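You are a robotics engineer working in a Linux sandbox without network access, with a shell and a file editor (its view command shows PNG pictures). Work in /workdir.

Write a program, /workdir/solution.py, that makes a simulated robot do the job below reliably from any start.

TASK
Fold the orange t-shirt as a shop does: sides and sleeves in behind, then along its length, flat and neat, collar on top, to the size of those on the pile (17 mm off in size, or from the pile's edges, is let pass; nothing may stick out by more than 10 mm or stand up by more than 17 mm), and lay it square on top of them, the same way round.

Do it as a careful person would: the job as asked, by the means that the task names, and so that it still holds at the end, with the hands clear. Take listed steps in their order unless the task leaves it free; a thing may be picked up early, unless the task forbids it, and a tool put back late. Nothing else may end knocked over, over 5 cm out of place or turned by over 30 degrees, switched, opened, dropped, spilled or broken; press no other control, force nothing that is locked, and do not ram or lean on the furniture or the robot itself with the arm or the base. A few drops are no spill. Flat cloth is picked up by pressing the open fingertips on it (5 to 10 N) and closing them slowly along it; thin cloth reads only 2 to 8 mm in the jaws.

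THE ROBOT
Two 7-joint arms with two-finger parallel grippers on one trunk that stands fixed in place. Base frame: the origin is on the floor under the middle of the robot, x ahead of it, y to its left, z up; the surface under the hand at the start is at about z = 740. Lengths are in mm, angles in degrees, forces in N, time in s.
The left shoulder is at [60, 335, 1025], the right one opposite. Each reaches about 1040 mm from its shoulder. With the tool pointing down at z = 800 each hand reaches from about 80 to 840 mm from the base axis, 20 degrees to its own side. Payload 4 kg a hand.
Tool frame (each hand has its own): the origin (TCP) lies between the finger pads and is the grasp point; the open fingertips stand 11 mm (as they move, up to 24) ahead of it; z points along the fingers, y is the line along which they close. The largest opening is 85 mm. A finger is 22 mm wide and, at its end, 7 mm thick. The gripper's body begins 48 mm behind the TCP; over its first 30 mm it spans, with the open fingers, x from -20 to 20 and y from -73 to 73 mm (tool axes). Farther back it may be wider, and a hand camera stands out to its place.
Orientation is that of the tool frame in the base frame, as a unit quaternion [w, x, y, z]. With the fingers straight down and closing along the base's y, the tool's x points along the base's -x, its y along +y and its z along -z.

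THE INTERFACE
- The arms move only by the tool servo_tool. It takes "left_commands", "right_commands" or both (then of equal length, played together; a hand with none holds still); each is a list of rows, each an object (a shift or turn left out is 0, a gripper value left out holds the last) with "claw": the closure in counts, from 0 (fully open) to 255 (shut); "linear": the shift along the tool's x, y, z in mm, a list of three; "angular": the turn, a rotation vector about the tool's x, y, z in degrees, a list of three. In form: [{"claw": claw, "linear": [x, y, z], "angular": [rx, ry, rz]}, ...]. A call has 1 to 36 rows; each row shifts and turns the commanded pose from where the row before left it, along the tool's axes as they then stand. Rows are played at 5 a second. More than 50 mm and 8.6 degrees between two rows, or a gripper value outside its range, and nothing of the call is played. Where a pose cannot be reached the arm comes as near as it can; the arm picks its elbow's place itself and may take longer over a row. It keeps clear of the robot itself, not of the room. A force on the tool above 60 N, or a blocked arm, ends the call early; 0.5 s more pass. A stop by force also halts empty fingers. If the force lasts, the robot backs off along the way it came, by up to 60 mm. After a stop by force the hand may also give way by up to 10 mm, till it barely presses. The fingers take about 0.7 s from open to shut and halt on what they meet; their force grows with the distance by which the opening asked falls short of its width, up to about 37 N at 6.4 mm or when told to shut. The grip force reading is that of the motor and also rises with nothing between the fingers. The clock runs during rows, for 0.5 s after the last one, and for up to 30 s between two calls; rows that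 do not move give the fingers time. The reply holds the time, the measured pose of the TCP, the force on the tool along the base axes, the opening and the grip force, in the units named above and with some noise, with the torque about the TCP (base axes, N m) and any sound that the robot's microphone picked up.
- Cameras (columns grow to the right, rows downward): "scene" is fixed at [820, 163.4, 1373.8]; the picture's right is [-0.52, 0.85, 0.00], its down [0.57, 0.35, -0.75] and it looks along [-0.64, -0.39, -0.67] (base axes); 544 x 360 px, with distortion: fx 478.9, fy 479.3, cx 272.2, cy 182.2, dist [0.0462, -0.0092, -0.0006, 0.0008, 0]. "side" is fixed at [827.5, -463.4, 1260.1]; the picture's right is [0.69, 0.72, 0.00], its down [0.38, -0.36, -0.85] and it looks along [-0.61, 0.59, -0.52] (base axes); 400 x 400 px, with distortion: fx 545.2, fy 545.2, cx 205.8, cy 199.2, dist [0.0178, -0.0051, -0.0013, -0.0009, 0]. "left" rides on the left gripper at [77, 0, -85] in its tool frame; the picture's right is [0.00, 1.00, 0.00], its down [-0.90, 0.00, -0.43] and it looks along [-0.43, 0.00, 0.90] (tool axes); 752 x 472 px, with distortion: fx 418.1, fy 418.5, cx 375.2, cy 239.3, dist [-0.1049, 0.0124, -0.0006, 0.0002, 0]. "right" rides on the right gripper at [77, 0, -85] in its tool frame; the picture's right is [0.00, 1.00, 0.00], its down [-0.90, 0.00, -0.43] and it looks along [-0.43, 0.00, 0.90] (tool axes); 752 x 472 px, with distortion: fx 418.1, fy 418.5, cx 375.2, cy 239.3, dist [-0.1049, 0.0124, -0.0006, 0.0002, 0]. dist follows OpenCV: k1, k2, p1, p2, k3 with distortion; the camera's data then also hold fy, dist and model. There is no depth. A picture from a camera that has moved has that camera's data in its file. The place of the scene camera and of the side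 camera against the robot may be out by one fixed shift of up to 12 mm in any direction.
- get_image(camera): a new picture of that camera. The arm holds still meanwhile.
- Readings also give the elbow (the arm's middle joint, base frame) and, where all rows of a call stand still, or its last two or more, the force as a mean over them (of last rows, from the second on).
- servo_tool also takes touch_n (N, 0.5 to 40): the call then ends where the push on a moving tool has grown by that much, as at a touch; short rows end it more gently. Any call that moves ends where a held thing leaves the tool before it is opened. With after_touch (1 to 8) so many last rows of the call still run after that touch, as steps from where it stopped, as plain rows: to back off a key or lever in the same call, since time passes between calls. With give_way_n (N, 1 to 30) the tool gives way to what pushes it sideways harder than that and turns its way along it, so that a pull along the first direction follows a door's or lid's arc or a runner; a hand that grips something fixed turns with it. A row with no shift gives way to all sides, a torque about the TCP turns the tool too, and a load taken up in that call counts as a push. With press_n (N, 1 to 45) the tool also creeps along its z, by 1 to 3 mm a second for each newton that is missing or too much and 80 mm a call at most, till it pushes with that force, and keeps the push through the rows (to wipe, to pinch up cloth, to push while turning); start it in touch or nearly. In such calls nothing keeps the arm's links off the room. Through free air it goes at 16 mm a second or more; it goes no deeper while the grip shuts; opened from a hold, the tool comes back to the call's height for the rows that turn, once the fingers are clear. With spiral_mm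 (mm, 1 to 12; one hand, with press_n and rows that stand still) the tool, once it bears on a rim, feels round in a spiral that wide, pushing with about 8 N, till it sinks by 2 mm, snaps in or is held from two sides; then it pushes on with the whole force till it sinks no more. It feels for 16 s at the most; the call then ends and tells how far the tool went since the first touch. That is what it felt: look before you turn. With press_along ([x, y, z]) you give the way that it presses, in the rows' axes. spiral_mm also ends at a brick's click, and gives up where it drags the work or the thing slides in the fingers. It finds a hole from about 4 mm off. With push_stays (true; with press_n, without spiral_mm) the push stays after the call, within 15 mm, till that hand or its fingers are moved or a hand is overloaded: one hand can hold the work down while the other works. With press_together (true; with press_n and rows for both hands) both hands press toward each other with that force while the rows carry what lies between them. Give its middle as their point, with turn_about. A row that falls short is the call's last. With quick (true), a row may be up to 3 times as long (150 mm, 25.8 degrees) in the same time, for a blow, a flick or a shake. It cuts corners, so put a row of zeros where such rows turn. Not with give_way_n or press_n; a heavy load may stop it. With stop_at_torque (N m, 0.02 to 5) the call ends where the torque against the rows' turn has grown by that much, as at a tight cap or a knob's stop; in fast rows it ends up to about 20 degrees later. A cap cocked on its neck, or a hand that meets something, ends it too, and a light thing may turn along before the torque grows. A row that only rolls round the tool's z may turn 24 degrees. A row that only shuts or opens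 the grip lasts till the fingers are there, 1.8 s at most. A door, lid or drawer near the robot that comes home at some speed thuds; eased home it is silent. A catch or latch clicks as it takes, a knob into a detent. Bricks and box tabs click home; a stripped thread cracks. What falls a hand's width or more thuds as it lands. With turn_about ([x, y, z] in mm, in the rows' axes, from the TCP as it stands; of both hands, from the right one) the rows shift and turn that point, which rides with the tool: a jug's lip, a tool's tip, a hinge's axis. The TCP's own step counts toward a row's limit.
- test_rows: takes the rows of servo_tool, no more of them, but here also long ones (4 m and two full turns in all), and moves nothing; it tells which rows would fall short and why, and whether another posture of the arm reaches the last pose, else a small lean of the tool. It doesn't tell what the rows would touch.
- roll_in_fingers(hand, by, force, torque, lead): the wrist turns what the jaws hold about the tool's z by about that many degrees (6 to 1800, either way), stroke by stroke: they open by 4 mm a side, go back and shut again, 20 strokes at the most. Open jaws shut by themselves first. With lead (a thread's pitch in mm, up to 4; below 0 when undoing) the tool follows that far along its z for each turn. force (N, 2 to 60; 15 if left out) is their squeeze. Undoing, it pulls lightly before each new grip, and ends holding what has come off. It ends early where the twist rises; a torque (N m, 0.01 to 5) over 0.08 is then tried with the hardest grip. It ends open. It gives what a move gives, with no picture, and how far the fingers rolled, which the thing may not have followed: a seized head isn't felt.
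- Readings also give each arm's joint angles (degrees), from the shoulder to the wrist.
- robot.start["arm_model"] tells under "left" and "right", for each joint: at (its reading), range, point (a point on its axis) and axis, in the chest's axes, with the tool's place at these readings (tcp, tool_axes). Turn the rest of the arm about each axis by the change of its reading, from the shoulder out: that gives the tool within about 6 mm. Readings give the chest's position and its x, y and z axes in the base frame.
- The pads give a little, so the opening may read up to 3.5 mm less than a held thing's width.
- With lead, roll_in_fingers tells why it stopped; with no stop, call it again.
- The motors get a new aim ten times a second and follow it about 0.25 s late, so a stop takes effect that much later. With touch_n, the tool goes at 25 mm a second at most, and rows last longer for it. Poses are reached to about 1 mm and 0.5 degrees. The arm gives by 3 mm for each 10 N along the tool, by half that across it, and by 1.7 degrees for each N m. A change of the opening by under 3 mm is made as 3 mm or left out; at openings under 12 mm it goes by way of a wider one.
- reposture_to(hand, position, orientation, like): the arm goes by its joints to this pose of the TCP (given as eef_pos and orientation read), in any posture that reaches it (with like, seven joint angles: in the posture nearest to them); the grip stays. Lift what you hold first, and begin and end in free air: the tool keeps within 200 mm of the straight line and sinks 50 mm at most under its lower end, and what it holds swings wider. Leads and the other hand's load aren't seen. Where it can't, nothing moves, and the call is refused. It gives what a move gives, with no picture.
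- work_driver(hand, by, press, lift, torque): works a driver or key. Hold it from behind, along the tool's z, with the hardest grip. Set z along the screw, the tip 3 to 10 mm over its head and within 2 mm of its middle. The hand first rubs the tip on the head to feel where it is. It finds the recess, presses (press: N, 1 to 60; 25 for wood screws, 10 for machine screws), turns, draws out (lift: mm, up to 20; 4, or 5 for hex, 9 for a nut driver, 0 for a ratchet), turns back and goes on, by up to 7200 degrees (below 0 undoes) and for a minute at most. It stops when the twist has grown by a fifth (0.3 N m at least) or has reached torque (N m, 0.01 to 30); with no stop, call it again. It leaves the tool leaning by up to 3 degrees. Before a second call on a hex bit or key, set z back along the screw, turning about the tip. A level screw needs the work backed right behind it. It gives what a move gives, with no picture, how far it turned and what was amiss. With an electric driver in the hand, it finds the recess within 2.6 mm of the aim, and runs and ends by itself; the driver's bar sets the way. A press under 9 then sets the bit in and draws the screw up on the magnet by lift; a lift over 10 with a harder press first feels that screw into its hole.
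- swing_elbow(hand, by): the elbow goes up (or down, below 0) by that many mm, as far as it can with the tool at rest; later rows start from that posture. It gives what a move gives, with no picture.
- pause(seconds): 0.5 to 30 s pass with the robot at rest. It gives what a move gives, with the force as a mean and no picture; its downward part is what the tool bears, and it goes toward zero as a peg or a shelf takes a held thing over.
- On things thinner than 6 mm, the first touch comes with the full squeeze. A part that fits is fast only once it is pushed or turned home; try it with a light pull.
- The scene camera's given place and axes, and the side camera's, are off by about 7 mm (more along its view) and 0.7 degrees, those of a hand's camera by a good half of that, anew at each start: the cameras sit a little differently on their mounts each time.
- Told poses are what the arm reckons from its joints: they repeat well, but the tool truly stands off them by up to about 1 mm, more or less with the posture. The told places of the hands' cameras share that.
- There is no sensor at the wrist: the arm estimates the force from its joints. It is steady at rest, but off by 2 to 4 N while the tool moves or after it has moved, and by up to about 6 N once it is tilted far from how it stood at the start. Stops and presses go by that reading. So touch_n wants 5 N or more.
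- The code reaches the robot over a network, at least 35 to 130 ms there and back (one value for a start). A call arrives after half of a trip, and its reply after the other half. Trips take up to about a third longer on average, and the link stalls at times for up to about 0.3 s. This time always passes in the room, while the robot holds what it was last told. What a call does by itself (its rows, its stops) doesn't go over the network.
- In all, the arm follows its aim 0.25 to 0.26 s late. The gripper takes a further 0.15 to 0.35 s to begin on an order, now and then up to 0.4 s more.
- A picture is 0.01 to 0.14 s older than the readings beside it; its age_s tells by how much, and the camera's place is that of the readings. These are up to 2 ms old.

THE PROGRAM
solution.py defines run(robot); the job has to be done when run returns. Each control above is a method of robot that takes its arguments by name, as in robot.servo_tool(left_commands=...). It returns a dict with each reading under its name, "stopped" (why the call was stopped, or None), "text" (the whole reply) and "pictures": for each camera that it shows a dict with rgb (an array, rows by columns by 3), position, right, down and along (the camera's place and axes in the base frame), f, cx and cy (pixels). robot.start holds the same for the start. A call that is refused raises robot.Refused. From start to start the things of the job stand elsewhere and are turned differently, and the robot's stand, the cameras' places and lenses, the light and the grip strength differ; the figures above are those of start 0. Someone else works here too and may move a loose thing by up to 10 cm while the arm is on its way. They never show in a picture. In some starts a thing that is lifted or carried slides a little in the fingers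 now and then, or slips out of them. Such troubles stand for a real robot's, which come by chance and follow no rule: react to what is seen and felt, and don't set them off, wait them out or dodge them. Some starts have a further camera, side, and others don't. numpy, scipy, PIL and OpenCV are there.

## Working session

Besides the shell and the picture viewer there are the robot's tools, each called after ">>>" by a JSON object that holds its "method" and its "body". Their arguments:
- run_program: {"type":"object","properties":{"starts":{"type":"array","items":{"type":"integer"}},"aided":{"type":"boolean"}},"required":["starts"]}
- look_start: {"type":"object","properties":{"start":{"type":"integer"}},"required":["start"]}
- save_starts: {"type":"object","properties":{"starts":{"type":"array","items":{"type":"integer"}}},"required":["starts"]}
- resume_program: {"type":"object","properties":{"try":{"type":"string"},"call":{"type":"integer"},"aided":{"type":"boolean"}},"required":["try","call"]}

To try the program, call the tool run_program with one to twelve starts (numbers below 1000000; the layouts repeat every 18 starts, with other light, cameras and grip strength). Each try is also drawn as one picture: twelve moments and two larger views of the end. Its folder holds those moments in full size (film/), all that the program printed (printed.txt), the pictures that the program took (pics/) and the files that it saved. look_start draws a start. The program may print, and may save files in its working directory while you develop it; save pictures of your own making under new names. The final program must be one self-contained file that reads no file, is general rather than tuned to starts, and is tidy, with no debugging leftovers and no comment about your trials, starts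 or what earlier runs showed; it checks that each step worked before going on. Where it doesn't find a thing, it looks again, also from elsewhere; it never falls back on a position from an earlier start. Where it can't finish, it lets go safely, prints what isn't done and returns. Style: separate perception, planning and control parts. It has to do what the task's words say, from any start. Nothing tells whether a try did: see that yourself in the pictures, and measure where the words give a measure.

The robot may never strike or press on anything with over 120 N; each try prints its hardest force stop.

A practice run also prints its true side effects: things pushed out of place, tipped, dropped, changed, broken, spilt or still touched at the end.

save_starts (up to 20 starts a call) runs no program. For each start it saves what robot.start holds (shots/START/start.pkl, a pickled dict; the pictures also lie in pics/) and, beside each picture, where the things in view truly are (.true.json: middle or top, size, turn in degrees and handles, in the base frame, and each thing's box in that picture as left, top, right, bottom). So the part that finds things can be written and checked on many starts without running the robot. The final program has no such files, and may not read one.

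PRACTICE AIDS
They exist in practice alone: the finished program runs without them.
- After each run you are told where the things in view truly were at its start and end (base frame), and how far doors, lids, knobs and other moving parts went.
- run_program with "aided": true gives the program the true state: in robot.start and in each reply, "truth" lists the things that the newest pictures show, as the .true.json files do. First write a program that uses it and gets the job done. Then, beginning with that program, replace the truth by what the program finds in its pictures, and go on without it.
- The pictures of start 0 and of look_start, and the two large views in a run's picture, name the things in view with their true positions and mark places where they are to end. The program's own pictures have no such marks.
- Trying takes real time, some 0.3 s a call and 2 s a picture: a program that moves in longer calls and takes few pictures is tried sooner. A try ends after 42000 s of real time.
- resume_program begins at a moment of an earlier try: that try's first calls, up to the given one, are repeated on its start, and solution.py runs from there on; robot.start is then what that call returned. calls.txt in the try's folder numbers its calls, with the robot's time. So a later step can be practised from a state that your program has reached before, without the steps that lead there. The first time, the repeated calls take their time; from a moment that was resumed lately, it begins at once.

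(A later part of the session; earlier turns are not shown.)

View /workdir/view/a.png

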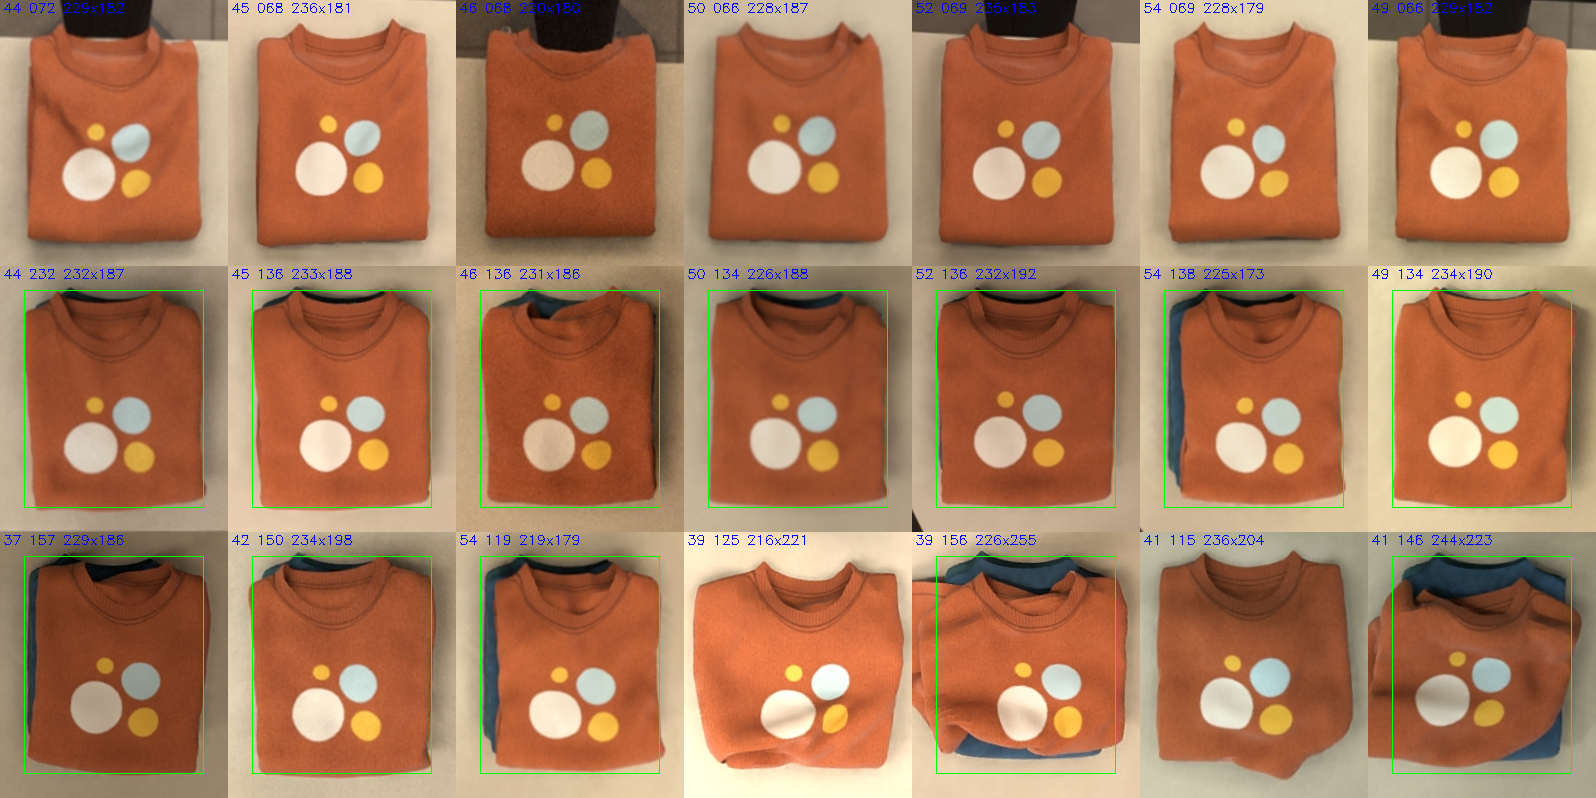

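```bash
cd /workdir && wc -l src/*.py && cat dev/mk.sh && cat src/1_geometry.py src/2_perception.py
```

```text
  163 src/1_geometry.py
  297 src/2_perception.py
  303 src/3_planning.py
  163 src/4_control.py
  312 src/5_job.py
 1238 total
#!/bin/bash
cd /workdir; cat src/[1-5]_*.py "$@" > solution.py; python3 -m py_compile solution.py && date
"""Folds the orange t-shirt as a shop does and lays it square on the pile of folded ones.

The shirt lies back up. Both hands fold its sides in and lay the collar end over the hem. One hand tows the
folded shirt round till it points as the pile does. Both carry it by its side edges, lay it on the pile and
smooth it. Only the hand cameras are used. Lengths are in mm, angles in degrees, forces in N.
"""
from dataclasses import dataclass, field, replace

import cv2
import numpy as np
from scipy.optimize import least_squares
from scipy.spatial.transform import Rotation

HANDS = ('left', 'right')
SIDE = {'left': 1, 'right': -1}
SHOULDER = {'left': np.array([60.0, 335.0, 1025.0]), 'right': np.array([60.0, -335.0, 1025.0])}
UP = np.array([0.0, 0.0, 1.0])
TOOL_DOWN = np.diag([-1.0, 1.0, -1.0])
TABLE = 740.0
CLEAR = TABLE + 190     # a height at which the hands pass over everything that they handle
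TIP = 24.0              # shut fingertips, ahead of the TCP
WRIST = 309.5           # wrist joint, behind the TCP
REACH = (272.0, 717.0)  # from shoulder to wrist
FINGER_WIDTH, FINGER_THICKNESS, FULLY_OPEN = 22.0, 7.0, 85.0


# ================================================================ geometry

def vector(*parts):
    return np.array(parts, float)


def turn(rotation_vector):
    return Rotation.from_rotvec(np.asarray(rotation_vector, float), degrees=True).as_matrix()


def heading(yaw):
    return vector(np.cos(np.radians(yaw)), np.sin(np.radians(yaw)), 0)


def bearing(way):
    return float(np.degrees(np.arctan2(way[1], way[0])))


def level(way):
    """The unit vector along the level part of a way."""
    return vector(way[0], way[1], 0) / max(np.hypot(way[0], way[1]), 1e-9)


def wrap(angle):
    return (angle + 180.0) % 360.0 - 180.0


@dataclass
class Frame:
    """A place and a direction on the table: u runs toward the collar, v to the left of that."""
    origin: np.ndarray
    yaw: float

    @property
    def u(self):
        return heading(self.yaw)

    @property
    def v(self):
        return heading(self.yaw + 90)

    def at(self, u, v, z=0.0):
        return vector(self.origin[0], self.origin[1], z) + self.u * u + self.v * v

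    def local(self, points):
        return (np.asarray(points)[..., :2] - self.origin) @ np.array([self.u[:2], self.v[:2]]).T

    def shifted(self, u, v):
        return Frame(self.at(u, v)[:2], self.yaw)

    def glide(self, goal, step):
        """Frames that lead to the goal, starting and ending slowly."""
        swing = wrap(goal.yaw - self.yaw)
        count = int((np.linalg.norm(goal.origin - self.origin) + 4 * abs(swing)) / step) + 2
        parts = (1 - np.cos(np.linspace(0, np.pi, count + 1)[1:])) / 2
        return [Frame(self.origin + (goal.origin - self.origin) * part, self.yaw + swing * part) for part in parts]


@dataclass
class Pose:
    """A hand's pose: its shut fingertips' place, its yaw (not wrapped, as the wrist cannot turn for ever),
    the wrist's lean (a level vector, in degrees) and the jaws' opening (None keeps it)."""
    tip: np.ndarray
    yaw: float
    lean: np.ndarray = field(default_factory=lambda: np.zeros(3))
    width: float = None

    @classmethod
    def of(cls, tip, axes, near_yaw, width=None):
        lean = level(-axes[:, 2]) * np.degrees(np.arccos(np.clip(-axes[2, 2], -1, 1)))
        yaw = bearing((turn(np.cross(UP, lean)).T @ axes @ TOOL_DOWN)[:, 0])
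        return cls(tip, near_yaw + wrap(yaw - near_yaw), lean, width)

    @property
    def axes(self):
        return turn(np.cross(UP, self.lean)) @ turn(UP * self.yaw) @ TOOL_DOWN

    @property
    def tcp(self):
        return self.tip - self.axes[:, 2] * TIP

    @property
    def wrist(self):
        return self.tip - self.axes[:, 2] * (TIP + WRIST)

    def across(self, way):
        """The jaws' closing line, pointing to the given side."""
        line = self.axes[:, 1]
        return line * np.sign(line @ way)

    def moved(self, shift, **changes):
        return replace(self, tip=self.tip + shift, **changes)

    def at_height(self, z):
        return self.moved(UP * (z - self.tip[2]))

    def tipped(self, way, angle):
        """The pose with the wrist swung that way about the fingertips."""
        return Pose.of(self.tip, turn(np.cross(UP, way) * angle) @ self.axes, self.yaw, self.width)

    def toward(self, other, part):
        return Pose(self.tip + (other.tip - self.tip) * part, self.yaw + (other.yaw - self.yaw) * part,
                    self.lean + (other.lean - self.lean) * part, other.width)


def gap_to(polygon, points):
    """Signed distances of points from a closed polygon's edges (above 0 outside)."""
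    edge = np.roll(polygon, -1, 0) - polygon
    offset = points[:, None] - polygon
    part = np.clip((offset * edge).sum(2) / np.maximum((edge * edge).sum(1), 1e-9), 0, 1)
    distance = np.linalg.norm(offset - part[..., None] * edge, axis=2).min(1)
    straddles = (offset[..., 1] < 0) != (offset[..., 1] < edge[:, 1])
    crossing = offset[..., 0] < edge[:, 0] * offset[..., 1] / np.where(edge[:, 1] == 0, 1e-9, edge[:, 1])
    return np.where((straddles & crossing).sum(1) % 2 == 1, -distance, distance)


def extent(polygon, axis, at):
    """How far a polygon reaches along one axis (least, most) where the other coordinate is `at`."""
    start, end, other = polygon, np.roll(polygon, -1, 0), 1 - axis
    crosses = (start[:, other] < at) != (end[:, other] < at)
    start, end = start[crosses], end[crosses]
    part = (at - start[:, other]) / (end[:, other] - start[:, other])
    hits = start[:, axis] + (end[:, axis] - start[:, axis]) * part
    return float(hits.min()), float(hits.max())


def clipped(polygon, beyond):
    """The part of a polygon on one side of a line, given how far each corner lies beyond that line."""
    kept = []
    for start, end, first, second in zip(polygon, np.roll(polygon, -1, 0), beyond, np.roll(beyond, -1)):
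        if first <= 0:
            kept.append(start)
        if first * second < 0:
            kept.append(start + (end - start) * first / (first - second))
    return np.array(kept)


# ================================================================ perception

# A first guess at half of a t-shirt's outline (u, v): hem corner, armpit, bottom and top of the cuff,
# shoulder, foot and point of the neckband, and the neckline. Size and shape are fitted to the pictures.
TEE = np.array([[0, 166], [261, 166], [247, 203], [338, 261], [404, 140], [432, 68], [446, 53], [435, 30], [431, 0]], float)
CUFF_TOP = 3


@dataclass
class Shirt:
    """The shirt at full length: a frame at the middle of its hem, half of its pattern, and for each folded
    side (1 left, -1 right) the fold's distance from the middle line at the hem and at the collar."""
    frame: Frame
    half: np.ndarray
    folds: dict = field(default_factory=dict)

    @property
    def length(self):
        return float(self.half[:, 0].max())

    @property
    def pattern(self):
        return np.vstack([self.half, self.half[-2::-1] * [1, -1]])

    @property
    def outline(self):
        polygon = self.pattern
        for side, fold in self.folds.items():
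            polygon = clipped(polygon, side * polygon[:, 1] - self.along(fold, polygon[:, 0]))
        return polygon

    @property
    def midline(self):
        """The frame whose u runs midway between the two side folds."""
        at_hem, at_collar = (self.folds[1] - self.folds[-1]) / 2
        return Frame(self.frame.at(0, at_hem)[:2], self.frame.yaw + bearing([self.length, at_collar - at_hem]))

    def along(self, fold, u):
        return fold[0] + (fold[1] - fold[0]) * u / self.length

    def folded(self, side, fold):
        return replace(self, folds={**self.folds, side: np.asarray(fold, float)})


@dataclass
class Pack:
    """A folded shirt: a frame at its middle, its size, and its outline in that frame."""
    frame: Frame
    length: float
    width: float
    outline: np.ndarray


def orangeness(rgb):
    red, green, blue = np.moveaxis(rgb, -1, 0)
    return np.minimum(red - 1.45 * green, 0.8 * green - blue + 4) - 2


def coolness(rgb):
    red, green, blue = np.moveaxis(rgb, -1, 0)
    return np.maximum(green, blue) - 1.2 * red - 4


def on_table(point):
    return 150 < point[0] < 950 and abs(point[1]) < 680


def thinned(points, count):
    return points[::max(1, len(points) // count)]


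class View:
    """A hand camera's picture, with the camera's mounting error (a shift and a turn) taken out."""

    def __init__(self, hand, picture, mount, jaws_open=True):
        self.hand, self.picture, self.jaws_open = hand, picture, jaws_open
        self.lens = np.array([[picture['f'], 0, picture['cx']], [0, picture.get('fy', picture['f']), picture['cy']], [0, 0, 1]])
        self.dist = np.array(picture.get('dist', np.zeros(5)), float)
        self.rgb = cv2.GaussianBlur(np.asarray(picture['rgb'], np.float32), (0, 0), 0.8)
        self.set_mount(mount)

    def set_mount(self, mount):
        told = np.array([self.picture[key] for key in ('right', 'down', 'along')], float).T
        self.position = np.array(self.picture['position'], float) + told @ mount[:3]
        self.axes = told @ turn(mount[3:])

    def on_plane(self, rays, z):
        ways = rays @ self.axes.T
        return (self.position + ways * ((z - self.position[2]) / np.minimum(ways[:, 2], -1e-3))[:, None])[:, :2]

    def sample(self, image, points):
        """An image's values at a grid of points in the room."""
        local = (points.reshape(-1, 3) - self.position) @ self.axes
        pixels = cv2.projectPoints(local, np.zeros(3), np.zeros(3), self.lens, self.dist)[0]
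        return cv2.remap(image, pixels.reshape(*points.shape[:2], 2).astype(np.float32), None, cv2.INTER_LINEAR)

    def regions(self, score):
        """Each region where score > 0: the rays of its outline, which of them are true edges rather than the
        picture's border or the hand's own fingers, and its mask."""
        fine = (cv2.resize(score, None, fx=2, fy=2, interpolation=cv2.INTER_LINEAR) > 0).astype(np.uint8)
        fine = cv2.morphologyEx(fine, cv2.MORPH_OPEN, np.ones((5, 5), np.uint8))
        for contour in cv2.findContours(fine, cv2.RETR_EXTERNAL, cv2.CHAIN_APPROX_NONE)[0]:
            if cv2.contourArea(contour) < 1600:
                continue
            pixels = (contour[::2, 0] - 0.5) / 2
            flat = cv2.undistortPointsIter(pixels[:, None], self.lens, self.dist, None, None,
                                           (cv2.TERM_CRITERIA_COUNT, 20, 0))[:, 0]
            inside = (pixels > 3).all(1) & (pixels < np.array(score.shape[::-1]) - 4).all(1)
            at_fingers = (flat[:, 1] > 0.08) & (np.abs(flat[:, 0]) >= (0.27 if self.jaws_open else 0))
            mask = cv2.fillPoly(np.zeros(score.shape, np.uint8), [np.round(pixels).astype(np.int32)], 1) > 0
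            yield np.column_stack([flat, np.ones(len(flat))]), inside & ~at_fingers, mask

    def biggest(self, regions, z, most):
        """Of those regions that could be a shirt on the table, the biggest, or None."""
        best, best_area = None, 4e3
        for region in regions:
            outline = self.on_plane(region[0], z)
            area = cv2.contourArea(outline.astype(np.float32))
            if best_area < area < most and on_table(outline.mean(0)):
                best, best_area = region, area
        return best

    def orange(self, z):
        """The orange shirt's region, or None."""
        redness = self.rgb[..., 0] / (self.rgb[..., 1] + 1)
        regions = (region for region in self.regions(orangeness(self.rgb)) if np.median(redness[region[2]]) > 1.65)
        return self.biggest(regions, z, 4e5)

    def pile(self, z):
        """The region of the pile's top shirt, less the other colours that peep out under it, or None."""
        cool = coolness(self.rgb)
        whole = self.biggest(self.regions(cool), z, 1.2e5)
        if whole is None:
            return None
        green, blue, mask = self.rgb[..., 1], self.rgb[..., 2], whole[2].astype(np.uint8)
        hue = np.median((blue / (green + 1))[whole[2] & (cool > 0)])
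        same = np.minimum(cool, 2 * (0.11 * green - np.abs(blue - hue * green)))
        same[cv2.erode(mask, np.ones((21, 21), np.uint8)) > 0] = 10
        same[cv2.dilate(mask, np.ones((7, 7), np.uint8)) == 0] = -10
        return self.biggest(self.regions(same), z, 1.2e5)

    def edges(self, region, z):
        """Where a region's true edges lie if they are at this height."""
        return np.zeros((0, 2)) if region is None else self.on_plane(region[0][region[1]], z)


def place_outline(polygon, points, guesses):
    """The frame in which a known outline best matches edge points."""
    def misses(place):
        return gap_to(polygon, Frame(place[:2], place[2]).local(points))

    starts = sorted((vector(*guess.origin, guess.yaw) for guess in guesses), key=lambda place: np.abs(misses(place)).mean())
    fits = [least_squares(misses, start, loss='soft_l1', f_scale=3.0, x_scale=[1, 1, 0.3], max_nfev=40) for start in starts[:3]]
    best = min(fits, key=lambda fit: fit.cost).x
    return Frame(best[:2], wrap(best[2]))


def hull_of(points):
    """The middle and the area of the points' convex hull."""
    moments = cv2.moments(cv2.convexHull(points.astype(np.float32)))
    return vector(moments['m10'], moments['m01']) / moments['m00'], moments['m00']


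def survey_shirt(views, z):
    """Fits the open shirt's pattern and the cameras' mounting errors to its edges in several views.
    Gives the shirt, the mounts and the mean miss, or None."""
    regions = [(view, view.orange(z)) for view in views]
    found = [(view, thinned(region[0][region[1]], 130)) for view, region in regions if region and region[1].sum() > 100]
    if len(found) < 2:
        return None
    points = np.vstack([view.on_plane(rays, z) for view, rays in found])
    middle, area = hull_of(points)
    guess_middle, guess_area = hull_of(Shirt(None, TEE).pattern)
    scale = np.sqrt(area / guess_area)
    guesses = [Frame(middle, yaw).shifted(-guess_middle[0] * scale, 0) for yaw in range(-180, 180, 15)]
    frame = place_outline(Shirt(None, TEE * scale).pattern, points[::3], guesses)
    free = np.ones(TEE.shape, bool)
    free[0, 0] = free[-1, 1] = False
    mount_spread = np.tile([4, 4, 4, 0.4, 0.4, 0.4], 2)

    def unpack(values):
        half = TEE * scale
        half[free] += values[15:]
        return Shirt(Frame(values[:2], values[2]), half), dict(zip(HANDS, (values[3:15] * mount_spread).reshape(2, 6)))

    def misses(values):
        shirt, mounts = unpack(values)
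        for view, _ in found:
            view.set_mount(mounts[view.hand])
        local = shirt.frame.local(np.vstack([view.on_plane(rays, z) for view, rays in found]))
        return np.concatenate([gap_to(shirt.pattern, local), 1.5 * values[3:15], 0.3 * values[15:]])

    first = np.concatenate([frame.origin, [frame.yaw], np.zeros(12 + free.sum())])
    fit = least_squares(misses, first, loss='soft_l1', f_scale=1.5, max_nfev=15, ftol=1e-4)
    return *unpack(fit.x), float(np.abs(fit.fun[:len(points)]).mean())


def fit_shirt(guess, points, new_side):
    """Fits a known shirt's place and its side folds to edge points; only the fold on the new side may lie far
    from the guess. Gives the shirt and the mean miss."""
    points = thinned(points, 300)
    centred = Frame(hull_of(points)[0], guess.frame.yaw).shifted(*-hull_of(guess.outline)[0])
    frame = place_outline(guess.outline, points[::3], [guess.frame, centred])
    first = np.concatenate([frame.origin, [frame.yaw], *guess.folds.values()])
    leeway = np.concatenate([[np.inf] * 3, *([np.inf if side == new_side else 7] * 2 for side in guess.folds)])

    def unpack(values):
        return Shirt(Frame(values[:2], values[2]), guess.half, dict(zip(guess.folds, values[3:].reshape(-1, 2))))

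    def misses(values):
        shirt = unpack(values)
        return np.concatenate([gap_to(shirt.outline, shirt.frame.local(points)), 0.02 * (values[3:] - first[3:])])

    fit = least_squares(misses, first, bounds=(first - leeway, first + leeway), loss='soft_l1', f_scale=2.0,
                        x_scale=[1, 1, 0.3] + [1, 1] * len(guess.folds), max_nfev=60)
    return unpack(fit.x), float(np.abs(fit.fun[:len(points)]).mean())


def fit_pack(outline, yaw=None):
    """Squares a folded shirt's outline by its long sides. With no yaw to go by, the notched end is the collar."""
    if yaw is None:
        _, (first, second), angle = cv2.minAreaRect(outline.astype(np.float32))
        yaw = angle if first > second else angle + 90
        u, v = Frame(outline.mean(0), yaw).local(outline).T
        middle = np.abs(v) < 0.08 * np.ptp(v)
        if u.max() - u[middle].max() < u[middle].min() - u.min():
            yaw += 180

    def boxed(yaw):
        rough = Frame(outline.mean(0), wrap(yaw))
        low, high = rough.local(outline).min(0), rough.local(outline).max(0)
        frame = rough.shifted(*(low + high) / 2)
        return Pack(frame, *(high - low), frame.local(outline))

    pack = boxed(yaw)
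    for _ in range(3):
        u, v = pack.outline.T
        sides = [pack.outline[(np.abs(u) < 0.36 * pack.length) & (side * v > 0.3 * pack.width)] for side in (1, -1)]
        slope = np.mean([np.polyfit(*side.T, 1)[0] if len(side) > 5 else 0 for side in sides])
        pack = boxed(pack.frame.yaw + bearing([1, slope]))
    return pack


def edge_misfit(pack, pile):
    """How far the folded shirt's worst edge lies from the pile's."""
    outline = pile.frame.local(np.array([pack.frame.at(u, v) for u, v in pack.outline]))
    return float(np.abs([outline.min(0) - pile.outline.min(0), outline.max(0) - pile.outline.max(0)]).max())


def share_in_place(views, thing, z):
    """The share of the orange edges in view that lie where the shirt was last seen."""
    points = np.vstack([view.edges(view.orange(z), z) for view in views])
    if len(points) < 30:
        return 0.0
    return float(np.mean(np.abs(gap_to(thinned(thing.outline, 150), thing.frame.local(thinned(points, 200)))) < 9))


def share_astray(views, pile, z):
    """The share of the pile's edges in view that lie well outside the place where it was last seen."""
    points = np.vstack([view.edges(view.pile(z), z) for view in views])
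    if len(points) < 30:
        return 0.0
    return float(np.mean(gap_to(thinned(pile.outline, 150), pile.frame.local(thinned(points, 200))) > 25))


def share_left_lying(view, frame, u, v, side):
    """The share of orange in a patch of table just outside a lifted pinch: cloth there was not caught."""
    patch = np.array([[frame.at(u - back, v + side * out, TABLE + 4) for out in range(6, 18)] for back in range(14, 28)])
    return float(np.mean(orangeness(view.sample(view.rgb, patch)) > 0))


def height_map(views, pack, floor, cell=1.5):
    """The folded shirt's height over the floor, from how well the views agree about its weave at each height.
    Gives the (u, v) and the height of each cell about which they agree well."""
    def blurred(image, mm):
        return cv2.GaussianBlur(image, (0, 0), mm / cell)

    def weave_of(view):
        region, light = view.orange(floor), np.log(view.rgb.mean(2) + 8)
        inside = 0 if region is None else cv2.erode(region[2].astype(np.uint8), np.ones((9, 9), np.uint8))
        return np.clip(light - cv2.GaussianBlur(light, (0, 0), 3), -0.03, 0.03) * inside

    spots = np.stack(np.meshgrid(np.arange(-pack.length / 2, pack.length / 2, cell),
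                                 np.arange(-pack.width / 2, pack.width / 2, cell)), -1)
    grid = pack.frame.at(0, 0, floor) + spots[..., :1] * pack.frame.u + spots[..., 1:] * pack.frame.v
    weaves, heights, agreement = list(map(weave_of, views)), np.arange(0.0, 70.0), []
    for height in heights:
        seen = [view.sample(weave, grid + UP * height) for view, weave in zip(views, weaves)]
        agreement.append(np.mean([blurred(a * b, 5) / np.sqrt((blurred(a * a, 5) + 2e-6) * (blurred(b * b, 5) + 2e-6))
                                  for a, b in zip(seen, seen[1:] + seen[:1])], 0))
    best = cv2.medianBlur(np.argmax(agreement, 0).astype(np.uint8), 11)
    peak = np.take_along_axis(np.array(agreement), best[None].astype(int), 0)[0]
    sure = cv2.morphologyEx((peak > 0.6 * np.median(peak)).astype(np.uint8), cv2.MORPH_OPEN, np.ones((7, 7), np.uint8)) > 0
    sure &= (np.abs(spots) < [pack.length / 2 - 10, pack.width / 2 - 8]).all(-1)
    return spots[sure], heights[best[sure]]
```

```bash
cd /workdir && cat src/3_planning.py src/4_control.py
```

```text
# ================================================================ planning

SIDE_BITE, SHOULDER_BITE, TOW_BITE, CARRY_BITE = 26.0, 36.0, 36.0, 36.0  # from the edge to the inner finger
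CARRY_TILT = 30.0  # outward lean of the hands that carry the folded shirt
CARRY_SLACK = 12.0  # how far each of them comes in to let it sag
CARRY_RISE = 100.0
TAUT = {'left': 2.0, 'right': 6.0}  # how far they go out to lay it down; the left one keeps it in place
TOW_RADIUS = 160.0


def overreach(hand, pose):
    """How far the wrist lies beyond the arm's range (above 0) or too near to the shoulder (below 0)."""
    stretch = np.linalg.norm(pose.wrist - SHOULDER[hand])
    return float(stretch - np.clip(stretch, *REACH))


def in_reach(hand, pose):
    """The pose, leaning no more than it must for the arm to reach it."""
    for _ in range(60):
        excess = overreach(hand, pose)
        if excess == 0:
            break
        pose = replace(pose, lean=pose.lean + 0.7 * np.sign(excess) * level(SHOULDER[hand] - pose.wrist))
    return pose


def parked(hand):
    return Pose(vector(480, SIDE[hand] * 400, 1050), 180 * SIDE[hand], width=FULLY_OPEN)


def viewpoint(hand, place, height, aside=0.0):
    """A pose from which the hand's camera looks at a place, from as nearly above it as the arm reaches."""
    above = Pose(place + vector(0.24 * height, aside, height), 180 * SIDE[hand], vector(-15, aside / 6, 0))
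    for angle in range(40):
        swing = turn(np.cross(UP, level(SHOULDER[hand] - place)) * angle)
        pose = Pose.of(place + swing @ (above.tip - place), swing @ above.axes, above.yaw, FULLY_OPEN)
        if overreach(hand, pose) <= 0:
            break
    return in_reach(hand, pose)


def survey_stages(sweep):
    """Viewpoints of both hands that cover the table from three directions; each sweep stands elsewhere."""
    shift = vector(0, (0, 90, -90)[sweep % 3], 0)
    stages = [{'left': Pose(vector(380, 200, 1180), 0), 'right': Pose(vector(380, -280, 1180), 0)},
              {'left': Pose(vector(470, 200, 1150), 90, vector(0, 15, 0)),
               'right': Pose(vector(470, -300, 1150), -90, vector(0, -15, 0))},
              {'left': Pose(vector(620, 170, 1160), 180, vector(-15, 0, 0)),
               'right': Pose(vector(620, -230, 1160), -180, vector(-15, 0, 0))}]
    return [{hand: pose.moved(shift, width=FULLY_OPEN) for hand, pose in stage.items()} for stage in stages]


@dataclass
class Grip:
    """A pinch at an edge of the cloth: the inner finger presses on the cloth and stays there, while the outer
    one starts beyond the edge, which lies toward `out`, and closes on it."""
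    spot: Pose
    out: np.ndarray
    opening: float

    def jaws(self, width):
        return self.spot.moved(self.spot.across(self.out) * width / 2, width=width)

    def hovering(self, height):
        return self.jaws(self.opening).moved(-self.spot.axes[:, 2] * height)

    def closing(self, steps):
        return [self.jaws(width) for width in np.linspace(self.opening, 0, steps + 1)]

    def deeper(self):
        return Grip(self.spot.moved(-self.out * 5), self.out, self.opening + 8)


def tips_set_back(width):
    """How far the fingertips stand behind their shut place at this opening: they swing on links."""
    return 53 * (1 - np.sqrt(1 - ((width / 2 - 5) / 57) ** 2))


def scoop(pressed, grip, floor, steps=13):
    """Closes on a thick stack from the pose in which the inner finger presses on it. The hand tips outward as
    the jaws close, so that the outer finger stays on the floor and takes the lowest layer too."""
    across = pressed.across(grip.out)
    spot = pressed.tip - across * grip.opening / 2 - pressed.axes[:, 2] * tips_set_back(grip.opening)
    thickness = max(spot[2] - FINGER_WIDTH / 2 * abs(pressed.axes[2, 0]) - floor, 4.0)
    widths = [grip.opening, *np.linspace(grip.opening, 0, steps + 1), 0, 0]
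    path = []
    for width, ordered in zip(widths, widths[1:]):  # the jaws are ordered a row early, as they start late
        tilt = np.arcsin(min(thickness / (width + FINGER_THICKNESS), 0.3)) + np.arcsin(across[2])
        pose = pressed.tipped(grip.out, np.degrees(tilt))
        tip = spot + pose.across(grip.out) * width / 2 + pose.axes[:, 2] * tips_set_back(width)
        path.append(replace(pose, tip=tip, width=ordered))
    return [pressed, pressed.toward(path[0], 0.5), *path]


def arc(hand, start, travel, rise, end_z, rows, fullness):
    """Lifts a pinched edge over and down again; the wrist leads toward the end."""
    way, path = level(travel), []
    for time in np.linspace(0, 1, rows + 1)[1:]:
        part = 0.35 * (1 - np.cos(np.pi * time)) + 0.3 * time
        z = start.tip[2] + rise * max(np.sin(np.pi * part), 0) ** fullness + (end_z - start.tip[2]) * part
        lean = start.lean + way * 22 * max(0, (part - 0.4) / 0.6)
        path.append(in_reach(hand, start.moved(travel * part, lean=lean).at_height(z)))
    return path


def rest_of_fold(starts, paths, holding, part, take_back):
    """What is left of a fold's arcs after a slip at this part of them; an empty hand goes along higher up.
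    Going back, the hands keep to the dropped corner's side while they are high, so that it is drawn out flat."""
    aside = level(sum(starts[hand].tip * (-1 if holds else 1) for hand, holds in holding.items())) * (sum(holding.values()) == 1)
    rest = {}
    for hand, path in paths.items():
        row = int(np.clip(round(part * len(path)), 1, len(path) - 1))
        if take_back:
            path = [path[row], *path[:row][::-1], starts[hand].at_height(TABLE + 12)]
            path[1:] = [pose.moved(aside * min(0.7 * (pose.tip[2] - TABLE - 12), 90)) for pose in path[1:]]
        else:
            path = path[row - 1:]
        rest[hand] = [in_reach(hand, pose if holding[hand] else pose.moved(UP * 40)) for pose in path]
    return rest


def slip_off(hand, pose, way, width):
    """Opens the jaws and draws them off the edge that they held, onward and up."""
    steps = [(0, 1), (0, 2), (0, 3), (10, 6), (24, 16), (36, 45), (36, 90)]
    return [in_reach(hand, pose.moved(way * on + UP * up, width=width)) for on, up in steps]


def folding_place(shirt, pile):
    """Where the shirt is drawn to for folding: square to the robot, within reach of both hands, clear of the pile."""
    hem = min(shirt.frame.at(0, side * shirt.half[0, 1])[0] for side in (1, -1))
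    pile_side = max(pile.frame.at(u, v)[1] for u, v in pile.outline)
    return Frame(vector(max(hem, 290), max(0, pile_side + 185)), 0.0)


def side_fold_line(shirt, side, width):
    """Where a side is to be folded (at the hem, at the collar). The strip tapers a little, so that the hem
    will lie hidden; the second fold makes up for the first one's error."""
    halves = vector(width / 2 - 7, width / 2 + 2)
    return 2 * halves - shirt.folds[-side] if -side in shirt.folds else halves


def side_grips(shirt, side):
    """Grips at the hem corner and the cuff of one side, as far as these still lie open."""
    frame, grips = shirt.frame, {}
    at_cuff, at_hem = HANDS[::side]
    for hand, u in ((at_hem, 25.0), (at_cuff, shirt.half[CUFF_TOP, 0] - 14)):
        edge = extent(shirt.pattern, 1, u)[1]
        if side not in shirt.folds or shirt.along(shirt.folds[side], u) > edge - 10:
            spot = Pose(frame.at(u, side * (edge - SIDE_BITE), TABLE + 2), frame.yaw + 180 * SIDE[hand], frame.v * side)
            grips[hand] = Grip(spot, frame.v * side, SIDE_BITE + 14)
    return grips


def drag_paths(poses, frame, goal):
    """Slides the shirt, held at these poses, from one frame to another."""
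    return {hand: [Pose(step.at(*frame.local(pose.tip), TABLE + 10), step.yaw + 180 * SIDE[hand])
                   for step in frame.glide(goal, 25)] for hand, pose in poses.items()}


def side_fold_paths(poses, shirt, side, fold, dragged):
    """Arcs that mirror the held spots in the fold line. The hem gives a little in the pinch, more so after
    a drag, and is taken further for that; the sleeve, which drapes, less far."""
    paths = {}
    for hand, pose in poses.items():
        u, v = shirt.frame.local(pose.tip)
        at_hem = u < shirt.length / 2
        allowance = (19 if dragged else 8) if at_hem else -9
        travel = 2 * (extent(shirt.pattern, 1, u)[1] - SIDE_BITE - 4 - shirt.along(fold, u)) + allowance
        paths[hand] = arc(hand, replace(pose, lean=np.zeros(3)), -shirt.frame.v * side * travel, 0.37 * travel,
                          TABLE + (16 if at_hem else 20), 12, 0.55)
    return paths


def shoulder_grips(shirt):
    """Grips on both shoulders of the strip, through the sleeves that are folded onto them."""
    frame, grips = shirt.frame, {}
    for hand, side in SIDE.items():
        v = side * (shirt.folds[side][1] - 20)
        place = frame.at(extent(shirt.pattern, 0, v)[1] - SHOULDER_BITE, v, TABLE + 4)
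        grip = Grip(Pose(place, frame.yaw + 270 * side, frame.v * side * 6).tipped(frame.u, 3.5), frame.u, SHOULDER_BITE + 20)
        for _ in range(25):
            if overreach(hand, grip.hovering(30)) > 9:
                grip.spot = grip.spot.tipped(frame.v * side, 1)
        grips[hand] = grip
    return grips


def length_fold_paths(poses, shirt, length):
    """Arcs that lay the collar end over the hem so that the fold lies `length` from the collar."""
    loop = 13.0  # what the fold's round and the pinch take up
    held_at = extent(shirt.pattern, 0, np.mean([fold[1] for fold in shirt.folds.values()]) - 20)[1] - SHOULDER_BITE
    travel = 2 * (held_at - (shirt.length - length - 4) + loop) + 9
    return {hand: arc(hand, pose, -shirt.midline.u * travel, 0.4 * travel, TABLE + 24, 20, 0.8) for hand, pose in poses.items()}


def tow_grip(pack):
    """The left hand's grip on the middle of the fold."""
    frame = pack.frame
    place = frame.at(extent(pack.outline, 0, 0)[0] + TOW_BITE, 0, TABLE + 8)
    return Grip(Pose(place, tow_heading(pack) + 90, -frame.u * 7), -frame.u, TOW_BITE + 14)


def tow_heading(pack):
    """Which way the fold points: 0 straight away from the robot, 180 toward it."""
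    return wrap(pack.frame.yaw + 90) + 90


def tow_path(start, ahead):
    """Tows the folded shirt by its fold, out and round to the left, till its collar points away from the robot."""
    tip = start.at_height(TABLE + 18).tip
    pull = max(0.0, (405 + TOW_RADIUS - (tip - heading(ahead) * TOW_RADIUS)[0]) * heading(ahead)[0])
    path = [Pose(tip + heading(ahead) * way, start.yaw) for way in np.linspace(0, pull, int(pull / 25) + 3)[1:]]
    pivot = path[-1].tip - heading(ahead) * TOW_RADIUS + vector(0, 10, 0)
    for angle in np.linspace(ahead, 180, int(abs(180 - ahead) / 7.5) + 2)[1:]:
        path.append(Pose(pivot + heading(angle) * TOW_RADIUS + heading(angle - 90) * 10, start.yaw + angle - ahead))
    path += [path[-1].moved(vector(-way, 0, 0)) for way in (10, 20)]
    return [in_reach('left', pose) for pose in path]


def side_pose(hand, frame, u, v, z, pitch, tilt):
    """A hand at its own side of the folded shirt, leaning toward the fold by `pitch` and outward by `tilt`,
    or by the nearest tilt that the arm can reach."""
    upright = Pose(frame.at(u, v, z), frame.yaw + 180 * SIDE[hand], -frame.u * pitch)
    poses = []
    for angle in sorted([tilt, *range(-10, 57)], key=lambda angle: abs(angle - tilt)):
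        poses.append(upright.tipped(frame.v * SIDE[hand], angle))
        if overreach(hand, poses[-1]) == 0:
            break
    return min(poses, key=lambda pose: abs(overreach(hand, pose)))


def least_pitch(hand, frame, places):
    """The least lean toward the fold with which a hand reaches all these places (u, distance from the middle, z)."""
    for pitch in range(0, 50, 2):
        if all(overreach(hand, side_pose(hand, frame, u, SIDE[hand] * v, z, pitch, CARRY_TILT)) == 0 for u, v, z in places):
            break
    return pitch


def lowest(pose):
    """The height of the fingers' lowest corner."""
    spans = vector(FINGER_WIDTH / 2, (pose.width or 0) / 2 + FINGER_THICKNESS)
    return float(pose.tip[2] - spans @ np.abs(pose.axes[2, :2]))


def carry_grips(pack, goal, floor, bite):
    """Grips on the middle of both side edges, pitched so that the arms can take them to the goal."""
    grips, pitches, inner = {}, {}, pack.width / 2 - bite
    for hand, side in SIDE.items():
        pitch = pitches[hand] = least_pitch(hand, goal, [(0, inner - CARRY_SLACK, floor + CARRY_RISE), (0, inner, floor + 10)])
        edge = extent(pack.outline, 1, -4)[side > 0]
        spot = side_pose(hand, pack.frame, pitch / 5 - 4, edge - side * bite, TABLE + 9 + 0.18 * pitch, pitch, 5)
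        grips[hand] = Grip(spot, pack.frame.v * side, bite + 14)
    return grips, pitches


@dataclass
class Sling:
    """The folded shirt as it hangs between the hands: each hand's spot (u, v) on it and its pitch."""
    spots: dict
    pitches: dict

    def pose(self, hand, frame, z, spread, tilt=CARRY_TILT):
        u, v = self.spots[hand]
        return side_pose(hand, frame, u, v + SIDE[hand] * spread, z, self.pitches[hand], tilt)

    def hanging(self, frame, floor, height, tilt=CARRY_TILT):
        """The hands at a height over the floor; the higher they are, the more they let the shirt sag."""
        slack = CARRY_SLACK * np.clip((height - 10) / 45, 0, 1)
        return {hand: self.pose(hand, frame, floor + height, -slack, tilt) for hand in HANDS}

    def laying(self, frame, floor, height):
        """Lowers the shirt from a height and draws it taut."""
        stages = [self.hanging(frame, floor, step) for step in np.linspace(height, 20, int(height / 12) + 1)[1:]]
        return stages + [{hand: self.pose(hand, frame, floor + 12, TAUT[hand]) for hand in HANDS}]

    def draping(self, hand, frame):
        """With one hand left, lets the hanging edge down on the table and draws the rest over from there."""
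        steps = [(-126, 220), (-126, 165), (-86, 130), (-46, 90), (-16, 50), (0, 25), (TAUT[hand], 12)]
        return [self.pose(hand, frame, TABLE + height, spread) for spread, height in steps]

    def letting_go(self, hand, frame, floor):
        """Opens the jaws without pushing the cloth in, and sweeps the pinched edge out flat."""
        steps = [(TAUT[hand], 12, 14)] * 3 + [(10, 13, 18), (18, 14, 23), (28, 15, 23), (38, 15, 23), (50, 16, 23), (62, 30, 40), (62, 70, 40)]
        path = [replace(self.pose(hand, frame, floor + height, spread), width=width) for spread, height, width in steps]
        return [pose.moved(UP * max(0, floor + 1 - lowest(pose))) for pose in path]


def smoothing_poses(frame, floor, u, v, height):
    """Shut fingertips over both sides of the folded shirt, their lowest corners at a height over the floor."""
    poses = {}
    for hand, side in SIDE.items():
        pitch = least_pitch(hand, frame, [(u, v, floor + 60), (u, v, floor + 10)])
        pose = replace(side_pose(hand, frame, u, side * v, floor + height + 5, pitch, CARRY_TILT), width=0)
        poses[hand] = pose.moved(UP * (floor + height - lowest(pose)))
    return poses


def stroke(pressed, way):
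    """Draws pressed fingertips a little way along the cloth and lifts them off."""
    return [pressed.moved(way * on + UP * up) for on, up in ((0, 0), (2.5, 0), (5, 0), (8, 0), (8, 5), (8, 15), (8, 42))]


# ================================================================ control

class Setback(Exception):
    """A step went wrong in a way that a new look and a new try may mend."""


class Slipped(Setback):
    """The cloth left a hand after this part (0 to 1) of a path."""

    def __init__(self, part):
        super().__init__('the cloth slipped out of a hand')
        self.part = part


class Failure(Exception):
    """The job cannot be finished."""


def rows_along(path):
    """The rows of servo_tool that lead from a path's first pose through the others."""
    rows = []
    for start, end in zip(path, path[1:]):
        back = start.axes.T
        row = {'linear': (back @ (end.tcp - start.tcp)).tolist(),
               'angular': Rotation.from_matrix(back @ end.axes).as_rotvec(degrees=True).tolist()}
        if end.width is not None:
            row['claw'] = float(np.clip(255 * (1 - end.width / FULLY_OPEN), 0, 255))
        rows.append(row)
    return rows


def in_steps(starts, goals, step):
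    """Stages from the starts to the goals, none longer than a step or turning by more than a row may."""
    count = 1
    for hand, goal in goals.items():
        start = starts[hand]
        angle = max(np.hypot(goal.yaw - start.yaw, np.linalg.norm(goal.lean - start.lean)),
                    np.degrees(Rotation.from_matrix(start.axes.T @ goal.axes).magnitude()))
        count = max(count, int(np.ceil(np.linalg.norm(goal.tip - start.tip) / step)), int(np.ceil(angle / 8)))
    return [{hand: starts[hand].toward(goal, k / count) for hand, goal in goals.items()} for k in range(1, count + 1)]


class Arms:
    """Moves the hands through stages, each a dict of poses by hand."""

    def __init__(self, robot):
        self.robot, self.reply = robot, robot.start
        self.sunk = dict.fromkeys(HANDS, 0.0)  # how far a press has left the aim ahead of the hand
        self.yaw = dict.fromkeys(HANDS, 0.0)
        for hand in HANDS:
            forearm = bearing(self.pose(hand).wrist - self.reply[hand + '_elbow'])
            self.yaw[hand] = forearm + SIDE[hand] * (180 - self.joints(hand)[6])

    def joints(self, hand):
        return self.reply[hand + '_joint angles']

    def width(self, hand):
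        return self.reply[hand + '_width']

    def holds(self, hand):
        return 0.8 < self.width(hand) < 13

    def pose(self, hand):
        w, x, y, z = self.reply[hand + '_orientation']
        axes = Rotation.from_quat([x, y, z, w]).as_matrix()
        return Pose.of(self.reply[hand + '_eef_pos'] + axes[:, 2] * TIP, axes, self.yaw[hand])

    def poses(self, hands):
        return {hand: self.pose(hand) for hand in hands}

    def aim(self, hand):
        pose = self.pose(hand)
        return pose.moved(pose.axes[:, 2] * self.sunk[hand])

    def picture(self, hand):
        return self.robot.get_image(camera=hand)['pictures'][hand]

    def play(self, paths, **options):
        """One call. The paths count from wherever the hands are aimed, so a press is kept through them."""
        self.reply = self.robot.servo_tool(**{hand + '_commands': rows_along(path) for hand, path in paths.items()}, **options)
        for hand, path in paths.items():
            self.yaw[hand] += path[-1].yaw - path[0].yaw
            if 'press_n' in options:
                self.sunk[hand] = 0.45 * options['press_n']

    def press(self, hands, force, rows=5, **options):
        self.play({hand: [pose] * (rows + 1) for hand, pose in self.poses(hands).items()}, press_n=force, **options)

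    def feel(self, hand, depth):
        """Lowers a hand till it touches something. Gives the height of that, or None."""
        self.play({hand: [self.pose(hand).moved(-UP * way) for way in np.arange(0, depth, 3.0)]}, touch_n=7)
        return lowest(self.pose(hand)) if self.reply['stopped'] else None

    def go(self, *stages, step=45.0):
        """Takes the hands through the stages; where a row falls short, it goes on from there."""
        steps = [self.poses({hand for stage in stages for hand in stage})]
        for stage in filter(None, stages):
            steps += in_steps(steps[-1], {**steps[-1], **stage}, step)
        done, stalls = 0, 0
        while done < len(steps) - 1:
            batch = (in_steps(self.poses(steps[0]), steps[done + 1], 45.0) + steps[done + 2:])[:36]
            self.play({hand: [self.aim(hand)] + [stage[hand] for stage in batch] for hand in steps[0]})
            self.sunk.update(dict.fromkeys(steps[0], 0.0))
            misses = [max(np.linalg.norm(self.pose(hand).tip - pose.tip) for hand, pose in stage.items()) for stage in steps]
            end = next((k for k, stage in enumerate(steps) if stage is batch[-1]), done + 1)
            short = self.reply['stopped'] or misses[end] > 12
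            done = done + int(np.argmin(misses[done:end + 1])) if short else end
            self.yaw.update({hand: pose.yaw for hand, pose in steps[done].items()})
            if 'left the tool' in (self.reply['stopped'] or ''):
                raise Slipped(done / (len(steps) - 1))
            stalls += bool(short)
            if stalls > 2 or self.reply['stopped']:
                raise Setback('an arm did not get where it was sent')

    def follow(self, paths):
        self.go(*(dict(zip(paths, poses)) for poses in zip(*paths.values())))

    def rise(self, z=CLEAR):
        self.go({hand: in_reach(hand, pose.at_height(z)) for hand, pose in self.poses(HANDS).items() if pose.tip[2] < z - 10})

    def untwist(self, hand, pose):
        """If the arm has wound itself up, takes it by its joints to this pose with the elbow up."""
        joints = self.joints(hand)
        if abs(joints[2]) > 35 or joints[1] < 5:
            side, way = SIDE[hand], bearing(pose.wrist - SHOULDER[hand])
            x, y, z, w = Rotation.from_matrix(pose.axes).as_quat()
            like = [-side * way, 25, 0, 80, 0, 75, 180 - side * (pose.yaw - way)]
            try:
                self.reply = self.robot.reposture_to(hand=hand, position=pose.tcp.tolist(), orientation=[w, x, y, z], like=like)
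            except self.robot.Refused:
                return
            self.yaw[hand], self.sunk[hand] = pose.yaw, 0.0

    def approach(self, grips):
        self.go({hand: in_reach(hand, grip.hovering(0).moved(UP * 150)) for hand, grip in grips.items()},
                {hand: grip.hovering(50) for hand, grip in grips.items()})

    def pinch(self, grips, force, clearance, tries=3):
        """Pinches the cloth with the pressed fingertips; a hand that comes up empty bites deeper."""
        for _ in range(tries):
            self.go({hand: grip.hovering(clearance) for hand, grip in grips.items()}, step=25)
            steps = round(max(grip.opening for grip in grips.values()) / 6)
            closings = {hand: grip.closing(steps) for hand, grip in grips.items()}
            self.play({hand: [replace(path[0], width=None)] * 6 + path[1:] + [replace(path[-1], width=None)] * 2
                       for hand, path in closings.items()}, press_n=force)
            grips = {hand: grip.deeper() for hand, grip in grips.items() if not self.holds(hand)}
            if not grips:
                return
            self.go({hand: self.pose(hand).moved(UP * 25, width=grip.opening) for hand, grip in grips.items()},
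                    {hand: grip.hovering(30) for hand, grip in grips.items()}, step=12)
        raise Setback('a pinch stayed empty')

    def pinch_stack(self, grips, force, floor):
        self.go({hand: grip.hovering(14) for hand, grip in grips.items()}, step=25)
        self.press(grips, force, rows=10)
        self.play({hand: scoop(pose, grips[hand], floor) for hand, pose in self.poses(grips).items()})
        if not all(map(self.holds, grips)):
            raise Setback('a pinch stayed empty')

    def let_go(self, ways, width):
        self.follow({hand: slip_off(hand, self.pose(hand), way, width) for hand, way in ways.items()})
```

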